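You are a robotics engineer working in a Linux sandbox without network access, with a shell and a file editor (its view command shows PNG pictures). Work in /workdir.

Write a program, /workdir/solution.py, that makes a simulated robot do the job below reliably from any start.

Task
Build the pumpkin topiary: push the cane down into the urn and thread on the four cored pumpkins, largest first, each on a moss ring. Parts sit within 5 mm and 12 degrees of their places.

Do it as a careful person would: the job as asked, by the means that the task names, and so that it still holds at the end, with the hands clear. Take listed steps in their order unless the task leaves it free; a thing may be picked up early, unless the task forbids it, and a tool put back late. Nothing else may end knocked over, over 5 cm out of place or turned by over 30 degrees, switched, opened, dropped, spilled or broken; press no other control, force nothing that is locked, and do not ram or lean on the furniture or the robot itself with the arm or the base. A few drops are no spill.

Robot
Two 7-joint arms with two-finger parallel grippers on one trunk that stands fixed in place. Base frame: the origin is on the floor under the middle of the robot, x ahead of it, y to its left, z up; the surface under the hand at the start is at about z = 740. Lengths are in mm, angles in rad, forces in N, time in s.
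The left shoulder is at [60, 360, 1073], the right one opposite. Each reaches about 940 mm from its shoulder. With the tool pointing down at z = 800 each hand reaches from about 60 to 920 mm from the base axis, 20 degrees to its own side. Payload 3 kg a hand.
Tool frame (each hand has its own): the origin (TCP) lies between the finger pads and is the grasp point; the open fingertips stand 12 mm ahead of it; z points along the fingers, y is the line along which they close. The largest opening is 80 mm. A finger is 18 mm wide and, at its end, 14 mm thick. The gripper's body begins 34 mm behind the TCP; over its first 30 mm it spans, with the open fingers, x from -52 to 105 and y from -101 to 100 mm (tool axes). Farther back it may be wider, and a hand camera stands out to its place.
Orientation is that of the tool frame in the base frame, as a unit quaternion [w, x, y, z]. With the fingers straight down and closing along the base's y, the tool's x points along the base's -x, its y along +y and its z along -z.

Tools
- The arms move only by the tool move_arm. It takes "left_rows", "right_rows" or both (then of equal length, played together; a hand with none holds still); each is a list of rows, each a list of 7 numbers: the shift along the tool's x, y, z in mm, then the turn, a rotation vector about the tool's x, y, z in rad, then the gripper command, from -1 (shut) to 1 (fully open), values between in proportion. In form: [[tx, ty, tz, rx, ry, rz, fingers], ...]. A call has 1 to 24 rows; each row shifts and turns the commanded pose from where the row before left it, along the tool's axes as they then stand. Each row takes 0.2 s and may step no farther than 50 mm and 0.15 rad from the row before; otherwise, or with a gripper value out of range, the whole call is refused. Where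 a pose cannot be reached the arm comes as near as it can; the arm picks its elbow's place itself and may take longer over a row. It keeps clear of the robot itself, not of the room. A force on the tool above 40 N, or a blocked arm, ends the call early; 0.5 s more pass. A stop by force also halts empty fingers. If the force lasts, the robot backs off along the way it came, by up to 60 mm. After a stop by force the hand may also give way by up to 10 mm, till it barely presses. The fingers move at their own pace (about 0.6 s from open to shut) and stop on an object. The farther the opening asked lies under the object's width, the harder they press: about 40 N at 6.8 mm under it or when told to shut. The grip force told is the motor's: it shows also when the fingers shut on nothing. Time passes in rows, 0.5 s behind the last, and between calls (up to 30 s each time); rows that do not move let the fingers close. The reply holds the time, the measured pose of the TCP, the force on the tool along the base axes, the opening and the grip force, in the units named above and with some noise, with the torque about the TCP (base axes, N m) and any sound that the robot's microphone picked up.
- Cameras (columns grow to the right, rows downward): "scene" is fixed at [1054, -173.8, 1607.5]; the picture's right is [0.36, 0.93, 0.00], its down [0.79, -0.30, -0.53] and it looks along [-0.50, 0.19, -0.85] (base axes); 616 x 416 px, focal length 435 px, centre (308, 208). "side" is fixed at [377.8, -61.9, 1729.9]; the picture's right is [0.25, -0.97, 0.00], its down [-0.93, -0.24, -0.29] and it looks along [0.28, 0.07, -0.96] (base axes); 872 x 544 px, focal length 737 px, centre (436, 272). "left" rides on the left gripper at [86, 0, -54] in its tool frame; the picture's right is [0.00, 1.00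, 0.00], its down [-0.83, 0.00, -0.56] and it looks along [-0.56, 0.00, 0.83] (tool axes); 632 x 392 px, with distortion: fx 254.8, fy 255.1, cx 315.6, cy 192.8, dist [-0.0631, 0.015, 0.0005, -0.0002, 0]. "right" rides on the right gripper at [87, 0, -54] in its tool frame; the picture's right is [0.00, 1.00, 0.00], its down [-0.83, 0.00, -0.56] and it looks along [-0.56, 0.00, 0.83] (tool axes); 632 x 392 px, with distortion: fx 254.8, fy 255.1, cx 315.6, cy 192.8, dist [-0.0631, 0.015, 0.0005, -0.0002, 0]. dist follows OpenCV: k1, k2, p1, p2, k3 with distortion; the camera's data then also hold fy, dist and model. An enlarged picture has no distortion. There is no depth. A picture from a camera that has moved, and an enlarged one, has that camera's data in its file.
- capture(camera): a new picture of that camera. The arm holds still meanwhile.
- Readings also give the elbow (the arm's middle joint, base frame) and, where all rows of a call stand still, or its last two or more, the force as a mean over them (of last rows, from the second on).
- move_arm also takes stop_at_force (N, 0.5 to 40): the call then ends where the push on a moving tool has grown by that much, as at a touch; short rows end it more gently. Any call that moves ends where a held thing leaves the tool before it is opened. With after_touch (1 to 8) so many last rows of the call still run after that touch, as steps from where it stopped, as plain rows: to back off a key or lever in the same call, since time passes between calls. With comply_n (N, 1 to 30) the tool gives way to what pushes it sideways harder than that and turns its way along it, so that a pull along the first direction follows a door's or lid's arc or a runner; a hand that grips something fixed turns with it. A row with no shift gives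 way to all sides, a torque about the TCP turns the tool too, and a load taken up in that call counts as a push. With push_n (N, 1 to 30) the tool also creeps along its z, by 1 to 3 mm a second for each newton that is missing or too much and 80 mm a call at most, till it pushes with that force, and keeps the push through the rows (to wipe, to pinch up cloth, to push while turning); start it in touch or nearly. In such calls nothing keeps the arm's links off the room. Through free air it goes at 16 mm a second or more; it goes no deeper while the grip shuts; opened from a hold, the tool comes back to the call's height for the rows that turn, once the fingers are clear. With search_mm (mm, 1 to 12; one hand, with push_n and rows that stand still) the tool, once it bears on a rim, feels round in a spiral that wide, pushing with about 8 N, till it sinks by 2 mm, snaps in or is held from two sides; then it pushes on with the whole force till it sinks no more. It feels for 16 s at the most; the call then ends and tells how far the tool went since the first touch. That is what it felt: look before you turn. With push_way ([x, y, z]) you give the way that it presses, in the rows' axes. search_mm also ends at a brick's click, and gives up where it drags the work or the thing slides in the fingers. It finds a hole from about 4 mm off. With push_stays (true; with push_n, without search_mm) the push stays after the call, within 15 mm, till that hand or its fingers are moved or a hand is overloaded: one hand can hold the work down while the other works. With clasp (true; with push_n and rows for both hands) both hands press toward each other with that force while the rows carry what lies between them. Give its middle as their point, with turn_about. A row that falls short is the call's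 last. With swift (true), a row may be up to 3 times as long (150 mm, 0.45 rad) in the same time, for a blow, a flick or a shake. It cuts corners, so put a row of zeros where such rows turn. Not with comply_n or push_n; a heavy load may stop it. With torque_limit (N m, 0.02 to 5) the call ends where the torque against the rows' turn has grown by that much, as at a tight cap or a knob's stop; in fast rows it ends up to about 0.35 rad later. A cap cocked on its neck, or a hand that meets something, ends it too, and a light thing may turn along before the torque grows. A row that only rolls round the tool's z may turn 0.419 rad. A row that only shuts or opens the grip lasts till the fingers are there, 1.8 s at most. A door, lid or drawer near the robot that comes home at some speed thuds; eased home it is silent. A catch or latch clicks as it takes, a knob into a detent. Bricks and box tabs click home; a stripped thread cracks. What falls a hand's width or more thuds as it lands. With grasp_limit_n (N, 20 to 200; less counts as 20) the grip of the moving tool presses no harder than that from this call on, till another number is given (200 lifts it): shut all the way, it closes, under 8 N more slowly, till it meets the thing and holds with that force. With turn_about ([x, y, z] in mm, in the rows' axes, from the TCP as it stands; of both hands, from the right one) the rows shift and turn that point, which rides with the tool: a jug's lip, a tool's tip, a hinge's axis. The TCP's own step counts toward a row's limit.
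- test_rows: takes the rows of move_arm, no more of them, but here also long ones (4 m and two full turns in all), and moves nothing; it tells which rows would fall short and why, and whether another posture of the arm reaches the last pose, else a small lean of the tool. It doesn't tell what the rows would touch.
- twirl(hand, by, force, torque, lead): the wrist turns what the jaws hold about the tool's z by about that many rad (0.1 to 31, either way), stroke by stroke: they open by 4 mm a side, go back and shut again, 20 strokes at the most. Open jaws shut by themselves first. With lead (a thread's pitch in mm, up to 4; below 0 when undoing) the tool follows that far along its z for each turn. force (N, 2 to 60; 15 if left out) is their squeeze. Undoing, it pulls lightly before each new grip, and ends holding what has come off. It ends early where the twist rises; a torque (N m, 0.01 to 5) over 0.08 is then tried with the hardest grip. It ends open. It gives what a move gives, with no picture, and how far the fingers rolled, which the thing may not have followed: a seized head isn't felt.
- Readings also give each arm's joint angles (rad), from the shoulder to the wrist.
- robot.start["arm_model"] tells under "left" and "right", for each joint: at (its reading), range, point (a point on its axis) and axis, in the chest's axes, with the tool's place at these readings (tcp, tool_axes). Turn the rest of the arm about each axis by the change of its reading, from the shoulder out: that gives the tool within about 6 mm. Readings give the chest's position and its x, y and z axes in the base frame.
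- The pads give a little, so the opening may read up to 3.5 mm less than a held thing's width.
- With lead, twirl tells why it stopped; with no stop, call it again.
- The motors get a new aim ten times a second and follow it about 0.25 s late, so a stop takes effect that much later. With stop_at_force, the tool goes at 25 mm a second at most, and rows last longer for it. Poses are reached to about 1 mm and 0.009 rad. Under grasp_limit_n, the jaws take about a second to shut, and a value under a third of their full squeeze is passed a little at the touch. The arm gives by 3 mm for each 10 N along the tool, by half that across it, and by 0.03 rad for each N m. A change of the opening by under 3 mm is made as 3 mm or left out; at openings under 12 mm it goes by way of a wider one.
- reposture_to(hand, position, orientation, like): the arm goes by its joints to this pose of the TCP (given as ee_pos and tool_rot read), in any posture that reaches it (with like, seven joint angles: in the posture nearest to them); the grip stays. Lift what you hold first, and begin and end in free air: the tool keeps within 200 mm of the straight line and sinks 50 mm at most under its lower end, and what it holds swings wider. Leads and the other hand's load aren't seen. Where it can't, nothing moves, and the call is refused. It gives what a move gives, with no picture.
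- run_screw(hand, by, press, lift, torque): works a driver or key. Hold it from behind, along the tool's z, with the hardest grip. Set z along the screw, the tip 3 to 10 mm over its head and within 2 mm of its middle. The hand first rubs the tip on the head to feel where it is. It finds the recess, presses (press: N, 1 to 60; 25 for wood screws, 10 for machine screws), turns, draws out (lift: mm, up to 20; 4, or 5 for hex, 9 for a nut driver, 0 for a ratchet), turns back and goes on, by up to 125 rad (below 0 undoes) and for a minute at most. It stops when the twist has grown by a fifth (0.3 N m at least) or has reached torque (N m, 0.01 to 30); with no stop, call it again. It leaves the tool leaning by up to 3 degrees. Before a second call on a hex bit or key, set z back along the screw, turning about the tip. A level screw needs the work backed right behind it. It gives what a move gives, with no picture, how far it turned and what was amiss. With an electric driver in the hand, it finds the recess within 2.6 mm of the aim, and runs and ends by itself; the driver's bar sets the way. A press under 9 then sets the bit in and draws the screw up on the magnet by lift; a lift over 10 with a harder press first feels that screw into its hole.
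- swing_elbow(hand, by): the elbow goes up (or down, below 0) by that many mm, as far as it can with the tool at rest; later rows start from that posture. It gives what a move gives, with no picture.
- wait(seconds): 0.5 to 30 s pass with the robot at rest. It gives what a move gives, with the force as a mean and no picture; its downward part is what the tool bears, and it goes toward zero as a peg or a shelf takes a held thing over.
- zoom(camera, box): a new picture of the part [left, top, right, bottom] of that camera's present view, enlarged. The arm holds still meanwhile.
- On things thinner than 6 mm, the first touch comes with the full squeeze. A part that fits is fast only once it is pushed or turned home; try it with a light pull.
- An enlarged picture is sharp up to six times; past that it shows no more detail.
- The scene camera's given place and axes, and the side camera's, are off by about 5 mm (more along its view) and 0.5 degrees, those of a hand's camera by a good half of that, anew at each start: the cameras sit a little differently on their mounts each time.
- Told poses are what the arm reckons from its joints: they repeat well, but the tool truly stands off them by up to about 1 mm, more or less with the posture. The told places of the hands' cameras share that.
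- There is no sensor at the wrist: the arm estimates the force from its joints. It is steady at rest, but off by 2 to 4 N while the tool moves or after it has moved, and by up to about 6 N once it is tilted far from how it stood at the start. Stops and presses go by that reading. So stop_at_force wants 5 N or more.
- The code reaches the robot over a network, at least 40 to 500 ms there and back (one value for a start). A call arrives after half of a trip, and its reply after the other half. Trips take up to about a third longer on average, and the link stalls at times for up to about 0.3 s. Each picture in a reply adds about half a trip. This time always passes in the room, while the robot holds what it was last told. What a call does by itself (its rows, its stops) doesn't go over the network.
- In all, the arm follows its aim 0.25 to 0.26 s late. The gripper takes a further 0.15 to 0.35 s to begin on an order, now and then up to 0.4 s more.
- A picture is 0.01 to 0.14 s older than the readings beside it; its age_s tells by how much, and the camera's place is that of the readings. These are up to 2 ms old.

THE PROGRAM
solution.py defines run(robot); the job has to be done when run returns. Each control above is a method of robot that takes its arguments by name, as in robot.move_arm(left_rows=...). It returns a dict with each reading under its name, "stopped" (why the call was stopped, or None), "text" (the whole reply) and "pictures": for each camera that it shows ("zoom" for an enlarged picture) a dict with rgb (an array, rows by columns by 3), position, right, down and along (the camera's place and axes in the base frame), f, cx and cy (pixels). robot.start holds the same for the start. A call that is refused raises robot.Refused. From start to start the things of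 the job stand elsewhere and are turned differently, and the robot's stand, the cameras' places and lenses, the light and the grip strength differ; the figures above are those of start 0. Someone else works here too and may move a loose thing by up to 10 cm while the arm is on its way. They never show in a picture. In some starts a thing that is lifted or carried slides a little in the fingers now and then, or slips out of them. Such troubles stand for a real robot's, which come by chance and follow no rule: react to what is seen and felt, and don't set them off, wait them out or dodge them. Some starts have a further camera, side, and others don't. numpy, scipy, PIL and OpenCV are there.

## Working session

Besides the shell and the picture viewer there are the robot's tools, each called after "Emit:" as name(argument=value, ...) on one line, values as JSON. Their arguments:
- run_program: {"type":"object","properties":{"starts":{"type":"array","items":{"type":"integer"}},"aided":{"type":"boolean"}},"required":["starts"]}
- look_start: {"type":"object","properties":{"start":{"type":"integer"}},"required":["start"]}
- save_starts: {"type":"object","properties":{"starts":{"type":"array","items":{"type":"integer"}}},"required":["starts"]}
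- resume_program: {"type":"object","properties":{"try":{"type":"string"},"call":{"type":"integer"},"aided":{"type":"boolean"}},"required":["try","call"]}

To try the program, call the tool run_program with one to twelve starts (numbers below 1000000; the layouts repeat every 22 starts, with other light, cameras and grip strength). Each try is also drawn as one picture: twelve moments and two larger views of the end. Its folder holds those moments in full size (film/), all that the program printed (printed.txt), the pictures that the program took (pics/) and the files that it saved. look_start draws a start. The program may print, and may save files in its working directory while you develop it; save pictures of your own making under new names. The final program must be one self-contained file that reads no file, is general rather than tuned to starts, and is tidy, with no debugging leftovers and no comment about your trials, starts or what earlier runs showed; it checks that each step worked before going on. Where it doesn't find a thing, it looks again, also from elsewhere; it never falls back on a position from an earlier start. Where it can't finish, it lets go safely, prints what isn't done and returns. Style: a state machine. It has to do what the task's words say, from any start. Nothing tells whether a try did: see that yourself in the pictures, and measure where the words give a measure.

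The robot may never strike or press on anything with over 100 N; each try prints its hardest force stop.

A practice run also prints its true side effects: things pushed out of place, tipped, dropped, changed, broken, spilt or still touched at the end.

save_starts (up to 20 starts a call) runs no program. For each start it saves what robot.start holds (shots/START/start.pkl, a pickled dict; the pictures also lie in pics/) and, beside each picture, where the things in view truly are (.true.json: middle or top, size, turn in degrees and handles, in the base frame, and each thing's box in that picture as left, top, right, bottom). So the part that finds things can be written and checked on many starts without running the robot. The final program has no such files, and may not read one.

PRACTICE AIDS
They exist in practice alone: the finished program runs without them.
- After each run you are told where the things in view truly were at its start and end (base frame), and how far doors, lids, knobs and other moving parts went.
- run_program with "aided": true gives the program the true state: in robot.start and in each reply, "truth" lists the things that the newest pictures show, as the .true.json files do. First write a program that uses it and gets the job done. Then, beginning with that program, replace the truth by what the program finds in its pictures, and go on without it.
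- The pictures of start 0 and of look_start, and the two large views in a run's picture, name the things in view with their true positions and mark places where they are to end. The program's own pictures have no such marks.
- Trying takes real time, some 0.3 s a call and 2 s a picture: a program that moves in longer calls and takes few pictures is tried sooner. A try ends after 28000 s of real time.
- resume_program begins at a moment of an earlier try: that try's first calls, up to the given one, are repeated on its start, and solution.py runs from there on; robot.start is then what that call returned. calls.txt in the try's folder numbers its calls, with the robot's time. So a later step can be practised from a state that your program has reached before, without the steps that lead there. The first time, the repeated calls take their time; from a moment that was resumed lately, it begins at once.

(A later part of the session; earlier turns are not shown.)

```bash
cd /workdir; cat src/a_geom.py src/f_arm.py
```

```text
"""Builds the pumpkin topiary: cane into the urn, then four pumpkins, each on a moss ring.

Lengths are in mm and in the base frame. The program is a state machine (class Job) on top of
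three layers: finding things in pictures, planning collision-free grasps, and moving the arms.
"""
import contextlib
import copy
import functools
import itertools
from dataclasses import dataclass

import cv2
import numpy as np
from scipy import ndimage, optimize, signal, spatial
from scipy.spatial.transform import Rotation

# ---------------------------------------------------------------------------------------------
# Sizes of the things
# ---------------------------------------------------------------------------------------------

TABLE_Z = 740.0
BOARD_Z = 752.0
BOARD_HALF = np.array([135.0, 260.0])
URN_RADIUS = 48.0
FOAM_RADIUS = 43.0
URN_RIM_Z = 812.0
FOAM_Z = 808.0
HOLE_Z = 806.5
CANE_LENGTH = 223.0
CANE_RADIUS = 4.0
CANE_TOP_Z = 990.5
SEAT_Z = (815.0, 842.0, 869.0, 894.0, 919.0, 942.0, 965.0, 986.0)

# From the board's middle: the cane's rests, the wall on the right and the bench on the left.
REST_AHEAD, REST_LEFT, REST_Z = -100.0, 62.0, 768.0
WALL_LEFT = -605.0
BENCH_LEFT = 520.0

# ---------------------------------------------------------------------------------------------
# Geometry and cameras
# ---------------------------------------------------------------------------------------------

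UP = np.array([0.0, 0.0, 1.0])


def unit(v):
    v = np.asarray(v, float)
    return v / np.maximum(np.linalg.norm(v, axis=-1, keepdims=True), 1e-12)


def norm(v):
    return float(np.linalg.norm(v))


def rotation(vector):
    return cv2.Rodrigues(np.asarray(vector, float))[0]


def rotation_vector(matrix):
    return Rotation.from_matrix(matrix).as_rotvec()


def about(axis, degrees):
    return rotation(np.eye(3)[axis] * np.radians(degrees))


def heading(v):
    return float(np.degrees(np.arctan2(v[1], v[0])))


def level(degrees):
    """The horizontal unit vector with this heading."""
    return about(2, degrees)[:, 0]


def angle_between(a, b):
    return float(np.degrees(np.arccos(np.clip(unit(a) @ unit(b), -1, 1))))


def tilting(axis):
    """The shortest turn that takes the vertical to this axis."""
    return rotation(unit(np.cross(UP, axis)) * np.radians(angle_between(UP, axis)))


def at_height(p, z):
    return np.array([p[0], p[1], z], float)


def crossing(origins, directions):
    """The point nearest to all these lines."""
    across = [np.eye(3) - np.outer(d, d) for d in unit(directions)]
    return np.linalg.lstsq(sum(across), sum(a @ o for a, o in zip(across, origins)), rcond=None)[0]


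class View:
    """A picture with its camera. mount corrects the camera's told place (shift, then turn)."""

    def __init__(self, picture, mount=np.zeros(6)):
        told = np.array([picture['right'], picture['down'], picture['along']], float).T
        told = Rotation.from_matrix(told).as_matrix()
        self.picture = picture
        self.position = np.array(picture['position'], float) + told @ mount[:3]
        self.axes = told @ rotation(mount[3:])
        self.focal = np.array([picture['f'], picture.get('fy', picture['f'])], float)
        self.centre = np.array([picture['cx'], picture['cy']], float)
        self.dist = np.array(picture.get('dist', np.zeros(5)), float)
        self.size = np.array(picture['rgb'].shape[1::-1])

    def pixels(self, points):
        local = (np.asarray(points, float) - self.position) @ self.axes
        flat = local[..., :2] / np.maximum(local[..., 2:], 1e-3)
        r2 = np.minimum((flat ** 2).sum(-1, keepdims=True), 4.0)
        return flat * (1 + r2 * (self.dist[0] + r2 * self.dist[1])) * self.focal + self.centre

    def sees(self, points, margin=0):
        uv = self.pixels(points)
        return ((uv >= margin) & (uv <= self.size - 1 - margin)).all(-1)

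    def sample(self, points):
        """The colours seen at a two-dimensional array of points."""
        uv = np.clip(self.pixels(points), -10, self.size + 10).astype(np.float32)
        return cv2.remap(self.picture['rgb'].astype(np.float32), uv[..., 0], uv[..., 1],
                         cv2.INTER_LINEAR, borderMode=cv2.BORDER_REPLICATE)

    def onto(self, points, origin, normal=UP):
        """Where the lines of sight through these points meet the plane through origin."""
        ways = points - self.position
        return self.position + ways * ((origin - self.position) @ normal / (ways @ normal))[..., None]


class Grid:
    """A rectangle of evenly spaced points in space, on which pictures are resampled."""

    def __init__(self, centre, half, step, axes=np.eye(3)[:2]):
        self.centre, self.step, self.axes = np.array(centre, float), step, np.array(axes, float)
        self.middle = np.round(np.broadcast_to(half, 2) / step).astype(int)
        self.shape = tuple(2 * self.middle + 1)
        self.points = self.point(np.moveaxis(np.indices(self.shape), 0, -1))

    @classmethod
    def facing(cls, view, centre, half, step):
        """A grid square to the line of sight, so that balls look round on it."""
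        sight = unit(centre - view.position)
        right = unit(np.cross(view.axes[:, 1], sight))
        return cls(centre, half, step, [np.cross(sight, right), right])

    def point(self, index):
        return self.centre + ((np.asarray(index) - self.middle) * self.step) @ self.axes

    def index(self, points):
        return (np.asarray(points) - self.centre) @ self.axes.T / self.step + self.middle

    def read(self, image, points, order=1):
        index = np.moveaxis(self.index(points), -1, 0)
        return ndimage.map_coordinates(image, index.reshape(2, -1), order=order,
                                       mode='nearest').reshape(index.shape[1:])


# ---------------------------------------------------------------------------------------------
# The arms
# ---------------------------------------------------------------------------------------------

CAMERA_AT = np.array([86.0, 0.0, -54.0])
CAMERA_AXES = np.array([[0.0, 1.0, 0.0], [-0.8275, 0.0, -0.5615], [-0.5615, 0.0, 0.8275]]).T
FULL_OPENING = 80.0
TIP_VIEW = np.array([12.0, 0.0, 95.0])  # in the tool's frame: in the camera's sight, past any held part


class Trouble(Exception):
    """A step did not go as planned."""


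@dataclass(frozen=True)
class Pose:
    p: np.ndarray
    R: np.ndarray

    @classmethod
    def bringing(cls, local, point, R):
        """The pose with orientation R that brings the tool's point local to this point."""
        return cls(point - R @ local, R)

    def at(self, local):
        return self.p + np.asarray(local, float) @ self.R.T

    def local(self, points):
        return (points - self.p) @ self.R

    def moved(self, shift):
        return Pose(self.p + shift, self.R)

    def back(self, distance):
        return self.moved(-distance * self.R[:, 2])

    def resembles(self, other, shift=30.0, turn=0.4):
        return norm(self.p - other.p) < shift and norm(rotation_vector(self.R.T @ other.R)) < turn

    def towards(self, goal, step=40.0):
        """Evenly spaced poses from here to the goal, without this one."""
        turn = rotation_vector(self.R.T @ goal.R)
        count = max(1, int(np.ceil(max(norm(goal.p - self.p) / step, norm(turn) / 0.12))))
        return [Pose(self.p + (goal.p - self.p) * t, self.R @ rotation(turn * t)) for t in np.arange(1, count + 1) / count]


def pointing(yaw, lean=0.0):
    """The tool pointing down, then tipped by lean toward the heading yaw; its camera looks that way."""
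    return about(2, yaw) @ np.diag([-1.0, 1.0, -1.0]) @ about(1, -lean)


class Kinematics:
    SPARE = np.array([0.1, 0.1, 0.1, 0.1, 0.1, 0.12, 0.15])
    STRAIGHTEST = 0.75
    FARTHEST_INWARD = 48  # degrees
    # Balls along the forearm: how far back from the wrist, how far to the arm's inner side, radius.
    FOREARM = np.array([[0, 0, 54], [0, 40, 56], [0, 78, 56], [45, 85, 48], [90, 82, 44], [135, 72, 44],
                        [175, 45, 50], [215, 10, 60], [265, 0, 60], [315, 0, 60]])

    def __init__(self, model, chest):
        self.zero = np.array(model['at'], float)
        self.points = np.array(model['point'], float) + chest
        self.axes = unit(model['axis'])
        self.tool = Pose(np.array(model['tcp'], float) + chest, np.array(model['tool_axes'], float).T)
        self.low, self.high = np.array(model['range'], float).T + [self.SPARE, -self.SPARE]
        self.low[3] = self.STRAIGHTEST
        self.shoulder = self.points[0]
        self.sense = self.axes[0, 2]  # the arms are mirror images

    def forward(self, q):
        """The tool's pose, and a point on each joint's axis, and the axes."""
        R, shift, points, axes = np.eye(3), np.zeros(3), [], []
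        for point, axis, angle in zip(self.points, self.axes, q - self.zero):
            points.append(R @ point + shift)
            axes.append(R @ axis)
            R = R @ rotation(axis * angle)
            shift = points[-1] - R @ point
        return Pose(R @ self.tool.p + shift, R @ self.tool.R), np.array(points), np.array(axes)

    def inverse(self, pose, q):
        """The joint angles nearest to q for this pose, or None."""
        for _ in range(30):
            tool, points, axes = self.forward(q)
            error = np.r_[(pose.p - tool.p) / 300, cv2.Rodrigues(pose.R @ tool.R.T)[0].ravel()]
            if norm(error) < 3e-3:
                return q
            jacobian = np.vstack([np.cross(axes, tool.p - points).T / 300, axes.T])
            change = jacobian.T @ np.linalg.solve(jacobian @ jacobian.T + 2e-3 * np.eye(6), error)
            q = q + change * min(1.0, 0.35 / np.abs(change).max())
        return None

    def allowed(self, q, slack=0.0):
        return q is not None and bool(((q >= self.low - slack) & (q <= self.high + slack)).all())

    def posture(self, pose):
        """The natural joint angles for this pose, or None if it is out of reach."""
        wrist = pose.at([0, 0, -207]) - self.shoulder
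        if norm(wrist) > 815 or heading(wrist) * np.sign(self.shoulder[1]) < -self.FARTHEST_INWARD:
            return None
        q = np.array([self.sense * np.radians(heading(wrist)), 0.45, 0.0, 1.6, 0.0, 1.1, 0.0])
        turn = self.forward(q)[0].R.T @ pose.R
        q[6] = self.sense * np.arctan2(turn[1, 0] - turn[0, 1], turn[0, 0] + turn[1, 1])
        q = self.inverse(pose, q)
        if q is not None:
            middle = (self.low[6] + self.high[6]) / 2
            q[6] = middle + (q[6] - middle + np.pi) % (2 * np.pi) - np.pi
        return q if self.allowed(q) else None

    def link_balls(self, q):
        """Balls [x, y, z, radius] that cover the arm from the elbow to the wrist."""
        _, points, axes = self.forward(q)
        back, inward, radius = self.FOREARM.T
        forearm = points[5] - np.outer(back, axes[4] * self.sense) + np.outer(inward, axes[5] * self.sense)
        return np.vstack([np.c_[forearm, radius], np.r_[points[3], 72]])


def box_balls(low, high, radius, spacing):
    """Balls [x, y, z, radius] that line a box from inside."""
    lines = [np.linspace(a + radius, b - radius, 2 + int((b - a - 2 * radius) / spacing)) for a, b in zip(low, high)]
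    points = np.stack(np.meshgrid(*lines, indexing='ij'), -1)
    shell = np.ones(points.shape[:3], bool)
    shell[1:-1, 1:-1, 1:-1] = False
    return np.c_[points[shell], np.full(shell.sum(), radius)]


def placed(pose, balls):
    return np.c_[pose.at(balls[:, :3]), balls[:, 3]]


def gap(balls, others):
    return (spatial.distance.cdist(balls[:, :3], others[:, :3]) - balls[:, 3:] - others[:, 3]).min()


HAND_BALLS = np.vstack([
    box_balls([-20, -101, -62], [20, 101, -34], 7, 14),
    [[0, y, z, 28 - abs(y) / 10] for y in range(-80, 81, 20) for z in (-72, -95)],
    box_balls([-53, -17, -82], [-27, 17, -44], 4, 12),
    placed(Pose(CAMERA_AT, CAMERA_AXES), box_balls([-13, -12, -27], [13, 12, 0], 3, 10)),
    np.linspace([82, 0, -72, 6], [30, 0, -93, 6], 8),
    [[0, y, -128, 22] for y in (-80, -55, 55, 80)],
    [[0, 0, z, radius] for z, radius in ((-135, 46), (-160, 48), (-185, 56), (-215, 60), (-250, 56))]])


def finger_balls(opening):
    return np.array([[x, side * (opening / 2 + y), z, 2.0] for side in (-1, 1) for x in (-7, 7)
                     for z, thick in ((10, 14), (2, 15), (-8, 18), (-18, 22), (-28, 26)) for y in (2, thick / 2, thick - 2)])


def hand_balls(opening):
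    """Balls in the tool's frame that cover the hand with its fingers open this far."""
    return np.vstack([finger_balls(opening), HAND_BALLS])


@dataclass
class Load:
    """What a hand holds, in the tool's frame. For the cane, kind is None. The axis points to its top."""
    kind: Kind
    centre: np.ndarray
    axis: np.ndarray
    pattern: np.ndarray = None  # its surface, as the hand's camera last saw it

    @property
    def inverted(self):
        return self.kind is not None and self.axis[2] > 0

    @property
    def lean(self):
        """How the hand leans when the load is upright."""
        return float(np.degrees(np.arctan2(-self.axis[0], -self.axis[2])))

    @property
    def foot(self):
        return self.centre - self.axis * (CANE_LENGTH / 2 if self.kind is None else self.kind.half)

    @property
    def thinnest(self):
        """Fingers that shut farther than this do not hold it."""
        return CANE_RADIUS if self.kind is None else 1.2 * self.kind.half

    def turned_over(self):
        return Load(self.kind, self.centre, -self.axis)

    def upright(self, yaw):
        """The tool's orientation with this heading in which the load stands upright."""
        R = pointing(yaw, self.lean)
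        return tilting(R @ self.axis).T @ R

    def headroom(self):
        """How far the cane may stand out above the part's middle before it nears the hand."""
        return next((length for length in range(0, 180, 2)
                     if gap(np.r_[self.centre + length * self.axis, CANE_RADIUS][None], HAND_BALLS) < 1), 180) - 5

    def balls(self):
        if self.kind is None:
            return np.c_[self.foot + np.linspace(0, CANE_LENGTH, 15)[:, None] * self.axis, np.full(15, CANE_RADIUS)]
        core = circle(self.centre, self.kind.radius - self.kind.half, self.axis, range(0, 360, 45))
        return np.c_[core, np.full(8, self.kind.half + 1)]


class Arm:
    """One arm with its hand and camera."""

    def __init__(self, robot, side, readings):
        self.robot, self.side, self.readings = robot, side, readings
        self.outward = 1 if side == 'left' else -1
        self.kinematics = Kinematics(robot.start['arm_model'][side], np.array(robot.start['chest position'], float))
        self.lens = robot.start['pictures'][side]
        self.mount = np.zeros(6)
        self.opening = FULL_OPENING
        self.load = None

    @property
    def pose(self):
        w, x, y, z = self.readings[self.side + '_tool_rot']
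        return Pose(np.array(self.readings[self.side + '_ee_pos'], float), Rotation.from_quat([x, y, z, w]).as_matrix())

    @property
    def joints(self):
        return np.array(self.readings[self.side + '_joint angles'], float)

    @property
    def width(self):
        return self.readings[self.side + '_grip_width']

    @property
    def held_part(self):
        return Part(self.load.kind, self.pose.at(self.load.centre), self.pose.R @ self.load.axis)

    def bearing(self, point):
        """The heading from the shoulder to this point."""
        return heading(point - self.kinematics.shoulder)

    def balls(self):
        """The hand as it is now, with what it holds, in the tool's frame."""
        hand = hand_balls(self.width)
        return hand if self.load is None else np.vstack([hand, self.load.balls()])

    def body(self):
        """The hand and the forearm as they are now, in the base frame."""
        return np.vstack([placed(self.pose, self.balls()), self.kinematics.link_balls(self.joints)])

    def send(self, rows, **options):
        """Plays the rows; returns why they were stopped, or None."""
        for first in range(0, len(rows), 24):
            reply = self.robot.move_arm(**{self.side + '_rows': [
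                [float(v) for v in row] + [self.opening / 40 - 1] for row in rows[first:first + 24]]}, **options)
            self.readings.update(reply)
            if reply['stopped']:
                return reply['stopped']
        return None

    def follow(self, poses, **options):
        """Moves through these poses; returns why it was stopped, or None."""
        rows, here = [], self.pose
        for goal in poses:
            for pose in here.towards(goal, 45.0):
                rows.append(np.r_[here.local(pose.p), rotation_vector(here.R.T @ pose.R)])
                here = pose
        stopped = self.send(rows, **options)
        if self.load and ('left the tool' in str(stopped) or self.width < self.load.thinnest):
            self.load = None
            raise Trouble(f'the {self.side} hand lost what it held')
        return stopped

    def glide(self, poses):
        """Moves through free air."""
        stopped = self.follow(poses)
        if stopped:
            raise Trouble(f'the {self.side} arm was stopped: {stopped}')

    def feel(self, goal, force=9.0, step=5.0):
        """Moves slowly straight to the goal; tells whether it touched something on the way."""
        return bool(self.follow(self.pose.towards(goal, step), stop_at_force=force))

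    def settle(self, goal):
        """Moves the short way to the goal and takes up what is left over."""
        self.glide(self.pose.towards(goal, 20.0))
        for _ in range(2):
            if not self.pose.resembles(goal, 0.6, 0.006):
                self.glide([goal])

    def reposture(self, joints):
        """Takes this posture, with the tool where it is."""
        reply = self.robot.reposture_to(hand=self.side, position=self.readings[self.side + '_ee_pos'],
                                        orientation=self.readings[self.side + '_tool_rot'], like=joints.tolist())
        self.readings.update(reply)
        if reply['stopped']:
            raise Trouble(f'the {self.side} arm was stopped: {reply["stopped"]}')

    def fingers(self, opening):
        self.opening = min(opening, FULL_OPENING)
        self.send([np.zeros(6)])

    def lower(self):
        """Goes straight down until what it holds rests on something."""
        self.feel(Pose(at_height(self.pose.p, TABLE_Z), self.pose.R))

    def release(self):
        """Opens the fingers just enough to let go."""
        self.load = None
        self.fingers(self.width + 15)

    def camera(self, pose=None):
        """The hand's camera with the tool at this pose, for telling what it would see."""
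        pose = pose or self.pose
        right, down, along = (pose.R @ CAMERA_AXES).T
        return View(dict(self.lens, position=pose.at(CAMERA_AT), right=right, down=down, along=along), self.mount)

    def picture(self):
        return View(self.robot.capture(camera=self.side)['pictures'][self.side], self.mount)

    def zoom(self, low, high):
        """An enlarged picture of the part of the view between these corners, in pixels."""
        size = self.camera().size
        box = np.r_[np.clip(low, 0, size - 30), np.clip(high, 30, size)]
        return View(self.robot.zoom(camera=self.side, box=[int(v) for v in box])['pictures']['zoom'], self.mount)

    def close_up(self, points, around):
        """An enlarged picture of these points and what lies this far round them."""
        camera = self.camera()
        corners = np.array([[-1, -1, 0], [1, -1, 0], [-1, 1, 0], [1, 1, 0]]) @ camera.axes.T * around
        uv = camera.pixels(np.reshape(points, (-1, 1, 3)) + corners).reshape(-1, 2)
        return self.zoom(uv.min(0), uv.max(0))

    def look_at_part(self):
        """A close-up of the held part, and whether it sits in the fingers as it did at the last look."""
        view = self.close_up(self.held_part.centre, 45)
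        before, self.load.pattern = self.load.pattern, surface_pattern(view, self.held_part)
        return view, before is None or same_pattern(before, self.load.pattern)
```

```bash
cd /workdir; cat src/g_plan.py src/h_look.py
```

```text
# ---------------------------------------------------------------------------------------------
# What stands where, and ways round it
# ---------------------------------------------------------------------------------------------

THREADING_LEAN = -45  # the camera then looks down the bore, and the cane passes the hand's body


class Scene:
    """What is known of the things on the table, and the room they take."""

    def __init__(self):
        self.grid = table_grid(BOARD_Z, 2.0)
        self.ground = np.full(self.grid.shape, URN_RIM_Z + 20)
        self.mapped = False       # ground holds the heights seen, not just a safe ceiling
        self.board = None
        self.hole = None          # the middle of the urn's hole
        self.lying = None         # the cane's ends while it lies loose
        self.standing = False     # the cane stands in the urn
        self.tip = None           # where its tip was then last seen
        self.stacked = 0          # how many parts are on the cane
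        self.parts = []           # the loose parts

    def set_ground(self, heights):
        """Takes these heights beside the board, and adds the board with the cane's two rests."""
        ahead, left = np.moveaxis(self.board.local(self.grid.points), -1, 0)
        self.ground = np.where(self.board.inset(self.grid.points) > -2, BOARD_Z, heights)
        self.ground[(np.abs(ahead - REST_AHEAD) < 19) & (np.abs(np.abs(left) - REST_LEFT) < 9)] = REST_Z + 2
        self.mapped = True

    def seat(self, index):
        """This part of the stack, at its place."""
        return Part(STACK[index], at_height(self.hole, SEAT_Z[index]), UP)

    def posts(self, skip=()):
        """The things as upright cylinders [x, y, radius, top, room to leave round it]."""
        posts = [[*part.centre[:2], part.kind.radius + 1, part.top, 2] for part in self.parts if part not in skip]
        if self.hole is not None:
            posts.append([*self.hole[:2], URN_RADIUS, URN_RIM_Z, 3])
        if self.lying is not None and 'cane' not in skip:
            posts += [[x, y, 8, z + CANE_RADIUS, 2] for x, y, z in np.linspace(*self.lying, 16)]
        if self.standing and 'stack' not in skip:
            posts.append([*self.hole[:2], 12, CANE_TOP_Z, 8])
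            posts += [[*self.hole[:2], kind.radius + 4, z + kind.half + 10, 8] for kind, z in zip(STACK[:self.stacked + 1], SEAT_Z)]
        return np.array(posts).reshape(-1, 5)

    def room(self, balls, skip=()):
        """The room to spare round these balls; below zero they come too near something."""
        centres, radii = balls[:, :3], balls[:, 3]
        room = (centres[:, 2] - radii - self.grid.read(self.ground, centres, 0)).min() - 1.5
        posts = self.posts(skip)
        if len(posts):
            aside = spatial.distance.cdist(centres[:, :2], posts[:, :2]) - posts[:, 2]
            above = centres[:, 2:] - posts[:, 3]
            gap = np.hypot(np.maximum(aside, 0), np.maximum(above, 0)) + np.minimum(np.maximum(aside, above), 0)
            room = min(room, (gap - radii[:, None] - posts[:, 4]).min())
        if self.board is not None:
            left = centres[:, 1] - self.board.centre[1]
            bench = np.hypot(np.maximum(BENCH_LEFT - left, 0), np.maximum(self.board.centre[0] - 40 - centres[:, 0], 0))
            room = min(room, (left - WALL_LEFT - radii).min(), (bench - radii).min())
        return room


@dataclass
class Grasp:
    arm: Arm
    pose: Pose
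    opening: float
    load: Load

    @property
    def approach(self):
        return self.pose.back(70)

    @property
    def width(self):
        return 2 * (CANE_RADIUS if self.load.kind is None else self.load.kind.radius)


class Planner:
    """Finds reachable poses and paths that keep the arms clear of the things and of each other."""

    def __init__(self, scene, arms):
        self.scene, self.arms = scene, arms
        self.dead_ends = []  # poses that did not work out; plans avoid their like

    def other(self, arm):
        return self.arms[1 - self.arms.index(arm)]

    def nearest_first(self, point):
        return sorted(self.arms, key=lambda arm: norm(point - arm.kinematics.shoulder))

    def room(self, arm, poses, balls, skip=()):
        """The least room to spare at these poses; far below zero if one is out of reach."""
        if any(pose.resembles(tried) for pose in poses for tried in self.dead_ends):
            return -np.inf
        room = np.inf
        for pose in poses:
            room = min(room, self.scene.room(placed(pose, balls), skip))
            if room < 0:
                return room
        for pose in poses:
            q = arm.kinematics.posture(pose)
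            if q is None:
                return -np.inf
            room = min(room, self.scene.room(arm.kinematics.link_balls(q), skip))
        return room

    def in_sight(self, arm, pose, target, skip=()):
        """Whether no thing, finger or other arm hides the target from this arm's camera with the tool at this pose."""
        line = np.c_[target + np.linspace(0.15, 0.9, 16)[:, None] * (pose.at(CAMERA_AT) - target), np.full(16, 8.0)]
        hiding = np.vstack([self.other(arm).body(), placed(pose, finger_balls(arm.width))])
        return self.scene.room(line, skip) > 0 and gap(line, hiding) > 0

    def arm_room(self, arm):
        """A function that gives the room round this arm at a pose and joint angles, with the other arm where it is."""
        balls, obstacle = arm.balls(), self.other(arm).body()

        def room(pose, q):
            body = np.vstack([placed(pose, balls), arm.kinematics.link_balls(q)])
            return min(self.scene.room(body), gap(body, obstacle) - 15)
        return room

    def can_reposture(self, arm, joints, goal):
        room = self.arm_room(arm)
        return all(room(arm.kinematics.forward(q)[0], q) > 25 for q in np.linspace(joints, goal, 6))

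    def route(self, arm, goal, margin=12.0):
        """Poses that take the arm to the goal, over whatever is in the way; or None."""
        return self.leg(arm, arm.pose, arm.joints, goal, margin)[0]

    def way_out(self, arm, goal):
        """A route to a free pose from which, in its natural posture, the arm can get to the goal; or None."""
        vias = [Pose(np.array([x, y * arm.outward, 1100.0]), pointing(yaw))
                for x, y, yaw in itertools.product((560, 640, 480), (100, 220, 0), (0, 70, -70))]
        for via in [arm.pose.moved(50 * UP), arm.pose.back(80), *vias]:
            path, q = self.leg(arm, arm.pose, arm.joints, via)
            natural = arm.kinematics.posture(via)
            if path and self.can_reposture(arm, q, natural) and self.leg(arm, via, natural, goal)[0]:
                return path
        return None

    def leg(self, arm, start, joints, goal, margin=4.0):
        """The poses of a direct or raised way from start to goal and the joint angles at its end; or two Nones."""
        kinematics, last = arm.kinematics, arm.kinematics.posture(goal)
        if last is None:
            return None, None
        room = self.arm_room(arm)
        ends = [(start, room(start, joints)), (goal, room(goal, last))]

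        def raised(pose, z):
            inward = -level(arm.bearing(pose.p))
            options = (Pose(at_height(pose.p, z) + inward * pull, pose.R) for pull in range(0, 161, 20))
            return pose if z <= pose.p[2] else next((p for p in options if kinematics.posture(p) is not None), pose)

        def trace(path):
            q = joints
            for pose in path:
                q = kinematics.inverse(pose, q)
                wanted = min([margin] + [spare - 1 + 0.15 * norm(pose.p - end.p) for end, spare in ends])
                if not kinematics.allowed(q, 0.07) or room(pose, q) < wanted:
                    return None
            return q

        step = 30.0 if arm.load else 40.0
        for z in (0, 900, 980, 1060, 1130) if ends[1][1] >= 0 else ():
            a, b = raised(start, z), raised(goal, z)
            count = int(max(norm(b.p - a.p) / step, np.abs(last - joints).max() / 0.11)) + 1
            across = [Pose(a.p + (b.p - a.p) * t, kinematics.forward(joints + (last - joints) * t)[0].R)
                      for t in np.arange(1, count) / count] + [b]
            up = [] if a is start else start.towards(a, step) + [a]
            down = [] if b is goal else [b] + b.towards(goal, step)
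            q = trace(up + across + down)
            if q is not None:
                return up + across + down, q
        return None, None

    def best(self, options, enough=6):
        """Of (cost, maker) pairs, what the cheapest maker gives; less room counts as cost.

        A maker gives (room, thing). Only the cheapest few that have room are compared.
        """
        found = []
        for cost, make in sorted(options, key=lambda option: option[0]):
            room, thing = make()
            if room >= 0:
                found.append((cost + max(0.0, 6 - room) / 4, thing))
                if len(found) == enough:
                    break
        return min(found, key=lambda pair: pair[0])[1] if found else None

    def fit_grasp(self, arm, R, point, width, axis, kind, skip):
        """The room beside the fingers in the deepest grasp with orientation R at this point, and that grasp."""
        low_edge = np.clip(-2 * R[2, 0], -1, 1)
        for margin in (10.0, 7.0, 5.0, 4.0, 2.4)[2 * (kind is RING):]:
            held = np.array([low_edge * max(0.0, 9 - margin), 0.0, 12 - margin])
            pose = Pose.bringing(held, point, R)
            for spread in (16, 9):
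                balls = hand_balls(min(width + spread, FULL_OPENING))
                room = self.room(arm, [pose, pose.back(25), pose.back(70)], balls, skip)
                if room >= 0:
                    spare = min(self.scene.room(placed(pose.moved(6 * UP), balls), skip), spread / 2, 2 * margin - 4)
                    return max(spare, 0), Grasp(arm, pose, width + spread, Load(kind, held, axis @ R))
                if room == -np.inf:
                    return room, None
        return room, None

    def part_grasp(self, part, holds, skip=()):
        """The best grasp of a ring or pumpkin in one of these ways of holding it: (arm, lean, cost)."""
        top = part.axis if part.axis[2] >= 0 else -part.axis
        options = []
        for arm, lean, cost in holds:
            for turn in range(-180, 180, 15):
                R = tilting(top) @ pointing(arm.bearing(part.centre) + turn, lean)
                slant = angle_between(R[:, 2], -UP)
                stretch = norm(part.centre - 207 * R[:, 2] - arm.kinematics.shoulder)
                if slant < 52:
                    options.append((cost + abs(turn) / 150 + slant / 40 + max(stretch, 600) / 200, functools.partial(
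                        self.fit_grasp, arm, R, part.centre, 2 * part.kind.radius, part.axis, part.kind, [part, *skip])))
        return self.best(options)

    def moving_grasp(self, part, skip=()):
        """A grasp for carrying the part to another place."""
        leans = (0, 12, -15, 24, -30, 33, -45, 48, 54, -57)
        return self.part_grasp(part, [(arm, lean, abs(lean) / 30) for arm in self.arms for lean in leans], skip)

    def threading_grasp(self, part, skip=()):
        """A grasp from which the part can be threaded."""
        load = Load(part.kind, np.zeros(3), pointing(0, THREADING_LEAN)[2])
        return self.part_grasp(part, [(arm, THREADING_LEAN, 0) for arm in self.arms if self.threading(arm, load) is not None], skip)

    def threading(self, arm, load):
        """The heading with which this arm can thread the load, or None."""
        top = at_height(self.scene.hole, CANE_TOP_Z)
        lowest = max(SEAT_Z[min(self.scene.stacked, len(STACK) - 1)], CANE_TOP_Z - load.headroom())
        for turn in (100, 130, 70, 160, 40, 0, -40) if load.lean < -20 else (0, 20, -20, 45, -45, 90):
            yaw = arm.bearing(top) + arm.outward * turn
            R = load.upright(yaw)
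            poses = [Pose.bringing(load.centre, at_height(top, z), R) for z in (lowest, CANE_TOP_Z + 60)]
            if self.room(arm, poses + [Pose.bringing(TIP_VIEW, top, R)], hand_balls(FULL_OPENING), ['stack']) > 0:
                return yaw
        return None

    def free_spots(self, kind, near):
        """Spots on the board for a part's middle, those that are free, near and easy to reach first."""
        scene, posts = self.scene, self.scene.posts()
        shoulder = self.nearest_first(scene.hole)[0].kinematics.shoulder
        spots = []
        for ahead in range(-95, 96, 19):
            for left in range(-210, 211, 21):
                spot = scene.board.place(ahead, left) + kind.half * UP
                free = min((np.linalg.norm(posts[:, :2] - spot[:2], axis=1) - posts[:, 2]).min(),
                           np.hypot(ahead - REST_AHEAD, abs(left) - REST_LEFT) - 20) - kind.radius
                cost = (norm(spot - near) / 300 + max(0, 35 - free) / 12 + max(0, norm((spot - shoulder)[:2]) - 720) / 25
                        + max(0, 135 - norm((spot - scene.hole)[:2])) / 20 + max(0, 60 - scene.board.inset(spot)) / 30)
                if free > 10:
                    spots.append((cost, spot))
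        return [spot for _, spot in sorted(spots, key=lambda pair: pair[0])]

    def setting_down(self, arm, load, near):
        """The pose that sets the load down at a free spot, if possible one from which it can be threaded."""
        load = load.turned_over() if load.inverted else load
        balls, found = hand_balls(2 * load.kind.radius + 14), []
        for tilt in (0, 12, 24):
            lean = load.lean - np.sign(load.lean) * tilt
            lift = load.kind.extent(np.cos(np.radians(tilt))) - load.kind.half
            for spot in self.free_spots(load.kind, near)[:60]:
                poses = (Pose.bringing(load.centre, spot + lift * UP, pointing(arm.bearing(spot) + turn, lean))
                         for turn in (0, 45, -45, 90, -90, 135, -135, 180))
                pose = next((p for p in poses if self.room(arm, [p.moved(2 * UP), p.moved(60 * UP)], balls) >= 0), None)
                if pose is not None:
                    found.append(pose)
                    if self.threading_grasp(Part(load.kind, spot, UP, True)):
                        return pose
                    if len(found) == 20:
                        break
            if found:
                return found[0]
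        return None

    def handing_over(self, giver):
        """A pose in which the giver offers its upside-down load, and the other hand's grasp of it."""
        taker, load = self.other(giver), giver.load
        opening, held = min(2 * load.kind.radius + 24, FULL_OPENING), np.array([0.0, 0.0, 2.0])
        for z, back, roll, cross in itertools.product((910, 960, 1010, 1080), (80, 130), (45, -45, 0, 90, -90), (90, -90)):
            point = np.array([self.scene.board.centre[0] - back, 0.0, z])
            facing = pointing(90 * giver.outward, -90) @ about(2, roll)
            offer = Pose.bringing(load.centre, point, facing @ about(1, -load.turned_over().lean))
            take = Pose.bringing(held, point, facing @ about(0, 180) @ about(2, cross))
            giving, taking = hand_balls(opening), hand_balls(opening)
            if (self.room(giver, [offer, offer.back(70)], giving) > 10 and self.room(taker, [take, take.back(70)], taking) > 10
                    and gap(placed(offer, hand_balls(giver.width)), placed(take, taking)) > 3):
                return offer, Grasp(taker, take, opening, Load(load.kind, held, -UP))
        return None

    def cane_grasp(self, ends, skip=()):
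        """The best grasp of the lying cane, at or above its middle, by an arm that can insert it."""
        options = []
        for rank, arm in enumerate(self.nearest_first(self.scene.hole)):
            for top in (unit(ends[1] - ends[0]), unit(ends[0] - ends[1])):
                for roll, shift in itertools.product((0, 12, -12, 22, -22, 32, -32), (18, 0, 36, 54, 72, 90)):
                    down = rotation(top * np.radians(roll)) @ unit(top[2] * top - UP)

                    def make(arm=arm, top=top, shift=shift, R=np.c_[top, np.cross(down, top), down]):
                        room, grasp = self.fit_grasp(arm, R, ends.mean(0) + shift * top, 2 * CANE_RADIUS, top, None, ['cane', *skip])
                        if grasp is None:
                            return room, None
                        grasp.load.centre[0] -= shift
                        return room if self.inserting(arm, grasp.load) is not None else -np.inf, grasp
                    options.append((2 * rank + abs(roll) / 25 + abs(shift - 18) / 30, make))
        return self.best(options)

    def inserting(self, arm, load):
        """The heading with which this arm can hold the cane upright over the urn and in it, or None."""
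        for inward in (70, 55, 85, 40, 100):
            yaw = 180 - arm.outward * inward
            poses = [Pose.bringing(load.foot, at_height(self.scene.hole, z), load.upright(yaw))
                     for z in (CANE_TOP_Z - CANE_LENGTH, URN_RIM_Z + 30)]
            if self.room(arm, poses + [poses[0].back(60)], hand_balls(40), ['cane']) > 0:
                return yaw
        return None

    def in_the_way(self):
        """A part that must be turned over, or moved away from the urn, before the cane stands; or None."""
        later = copy.copy(self.scene)
        later.lying, later.standing = None, True
        for part in self.scene.parts:
            later.stacked = max(index for index, kind in enumerate(STACK) if kind is part.kind)
            if (part.axis[2] < 0 or not Planner(later, self.arms).moving_grasp(part)) and self.moving_grasp(part):
                return part
        return None
# ---------------------------------------------------------------------------------------------
# Going and looking
# ---------------------------------------------------------------------------------------------

# Places for a camera: (heading from the arm's bearing, elevation, distance, yaw of the hand, its lean).
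MOUNT_VIEWS = ((0, 52, 330, 0, 0), (0, 52, 330, 40, 0), (35, 50, 300, 25, 0), (50, 56, 190, 0, 0),
               (0, 65, 190, 0, 20), (0, 42, 200, 0, -15), (-50, 56, 190, 0, 0), (-35, 50, 300, -25, 0),
               (0, 52, 330, -40, 0), (0, 35, 300, 0, -20), (0, 35, 230, 0, 20), (0, 35, 420, 0, 5))
PART_VIEWS = tuple((way, elevation, distance, turn - way / 2, lean)
                   for elevation, turn, lean in ((62, 0, 0), (76, 0, 15), (84, 180, -40), (50, 0, 0), (36, 0, 15))
                   for way in (-42, 42, 0, -80, 80, -120, 120) for distance in (270, 340, 420))
CANE_VIEWS = tuple((0, elevation, distance, 0, lean) for elevation, lean in ((52, 0), (88, -15), (40, 10), (75, 0), (105, -35))
                   for distance in (290, 370))
SIDE_VIEWS = tuple((way, elevation, distance, 0, 50 - elevation) for elevation in (35, 48)
                   for way in (-35, 40, -50, 55, -20, 25, -65, 70, -5, 10, -95, 95) for distance in (260, 340))


class Crew:
    """Moves the arms along planned routes and takes pictures from planned places."""

    def __init__(self, planner):
        self.planner = planner

    def go(self, arm, goal):
        planner = self.planner
        path = planner.route(arm, goal)
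        if path is None:
            way_out = planner.way_out(arm, goal)
            if way_out:
                self.travel(arm, way_out)
                self.unwind(arm, 0.1)
            path = planner.route(arm, goal) or planner.route(arm, goal, margin=4.0)
        if path is None:
            planner.dead_ends.append(goal)
            raise Trouble(f'the {arm.side} arm finds no free way')
        self.travel(arm, path)

    def travel(self, arm, path):
        arm.glide(path)
        if not arm.pose.resembles(path[-1], 6, 0.06):
            self.planner.dead_ends.append(path[-1])
            raise Trouble(f'the {arm.side} arm did not get there')
        if arm.load is None:
            self.unwind(arm, 0.3)

    def unwind(self, arm, drift):
        """Brings back the natural posture if a joint has drifted this far from it and there is room."""
        natural = arm.kinematics.posture(arm.pose)
        if (natural is not None and np.abs(natural - arm.joints).max() > drift
                and self.planner.can_reposture(arm, arm.joints, natural)):
            arm.reposture(natural)

    def park(self, arm):
        board = self.planner.scene.board
        y = max(335.0 * arm.outward, -300.0 if board is None else board.centre[1] + WALL_LEFT + 135)
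        homes = [Pose(np.array([x, y, 1110.0]), pointing(0)) for x in (450, 520, 590)]
        homes = [home for home in homes[:-1] if self.planner.room(arm, [home], HAND_BALLS) > 25] + homes[-1:]
        if not any(arm.pose.resembles(home) for home in homes):
            self.go(arm, next((home for home in homes if self.planner.route(arm, home)), homes[-1]))

    def make_way(self, arm):
        """Parks the other arm, unless it holds something."""
        other = self.planner.other(arm)
        if other.load is None:
            self.park(other)

    def withdraw(self, arm):
        """Opens an empty hand that is close to something, and lifts it straight up until it is clear."""
        scene, start = self.planner.scene, arm.pose
        rise = next((z for z in range(0, 300, 20) if scene.room(placed(start.moved(z * UP), arm.balls())) > 12), 0)
        if rise:
            arm.fingers(max(arm.opening, 40))
            arm.follow(start.towards(start.moved((rise + 20) * UP), 15.0))

    def close_ups(self, arm, points, around, places, skip=(), apart=28):
        """Close-ups of the points from one place after another, each this many degrees from those before.

        If the first two points are the ends of a line, only the angle round that line counts.
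        Where the places run out, they are tried again with the hand stretched farther forward.
        """
        points = np.reshape(points, (-1, 3))
        target, line, sights = points.mean(0), unit(points[:2][-1] - points[0]), []
        self.make_way(arm)
        for stretch, (way, elevation, distance, yaw, lean) in itertools.product((0, 22), places):
            bearing, rise = arm.bearing(target) + way, np.radians(elevation)
            eye = target + distance * (np.sin(rise) * UP - np.cos(rise) * level(bearing))
            pose = Pose.bringing(CAMERA_AT, eye, pointing(bearing + yaw, lean + stretch))
            sight = eye - target - line * ((eye - target) @ line)
            if (all(apart <= angle_between(sight, other) <= 180 - apart for other in sights)
                    and arm.camera(pose).sees(points, 20).all() and self.planner.in_sight(arm, pose, target, skip)):
                path = self.planner.route(arm, pose)
                if path:
                    self.travel(arm, path)
                    sights.append(sight)
                    yield arm.close_up(points, around)

    def calibrate(self, arm, guess, known=None):
        """Fits the camera's mount to views of the urn's hole near guess; returns the hole's place, or None."""
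        arm.mount, sightings = np.zeros(6), []
        views = self.close_ups(arm, at_height(guess, URN_RIM_Z + 25), 60, MOUNT_VIEWS, apart=0)
        for count, view in enumerate(itertools.islice(views, 10)):
            seen = find_hole(view, guess)
            if seen is not None:
                sightings.append((view, seen))
            elif count and not sightings:
                break
        if len(sightings) < (5 if known is None else 3):
            return None
        mount, hole, worst = fit_mount(sightings, known)
        if worst > 1.5:
            return None
        arm.mount = mount
        return hole

    def measure_part(self, part):
        """The part as close-ups from several sides show it, or None."""
        colour, board, outlines = part.kind.colour, self.planner.scene.board, []
        for arm in self.planner.nearest_first(part.centre):
            for count, view in enumerate(self.close_ups(arm, part.centre, 52, PART_VIEWS, [part])):
                outlines += filter(None, [trace_outline(view, part.centre, colour)])
                marked = colour == 'green' or any(o.hole is not None or o.stem is not None for o in outlines)
                found = fit_part(outlines, colour, board) if marked and len(outlines) >= 2 else None
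                if found and (found.flat or len(outlines) >= 3):
                    return found
                if count >= 2 + bool(outlines):
                    break
            if not outlines:
                return None
        found = fit_part(outlines, colour, board) if len(outlines) >= (2 if marked else 3) else None
        return found if found and (marked or not found.flat) else None

    def measure_cane(self, arm, ends, places, slack, skip=(), also=()):
        """The ends of the cane near these, or None, and the two pictures, which show the points in also too."""
        traces = []
        for view in itertools.islice(self.close_ups(arm, [*ends, *also], slack + 18, places, skip, apart=30), 4):
            traced = trace_cane(view, *ends, slack)
            if traced is not None:
                traces.append((view, traced))
            if len(traces) == 2:
                return fit_cane(traces), [view for view, _ in traces]
        return None, []

    def locate(self, arm, point, around, find, skip=()):
        """Where the lines of sight that find(view) gives from two sides cross, near this point; or None."""
        eyes, ways = [], []
        for view in itertools.islice(self.close_ups(arm, point, around, SIDE_VIEWS, skip, apart=40), 4):
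            seen = find(view)
            if seen is not None:
                eyes.append(view.position)
                ways.append(seen - view.position)
            if len(eyes) == 2:
                return crossing(eyes, ways)
        return None
```

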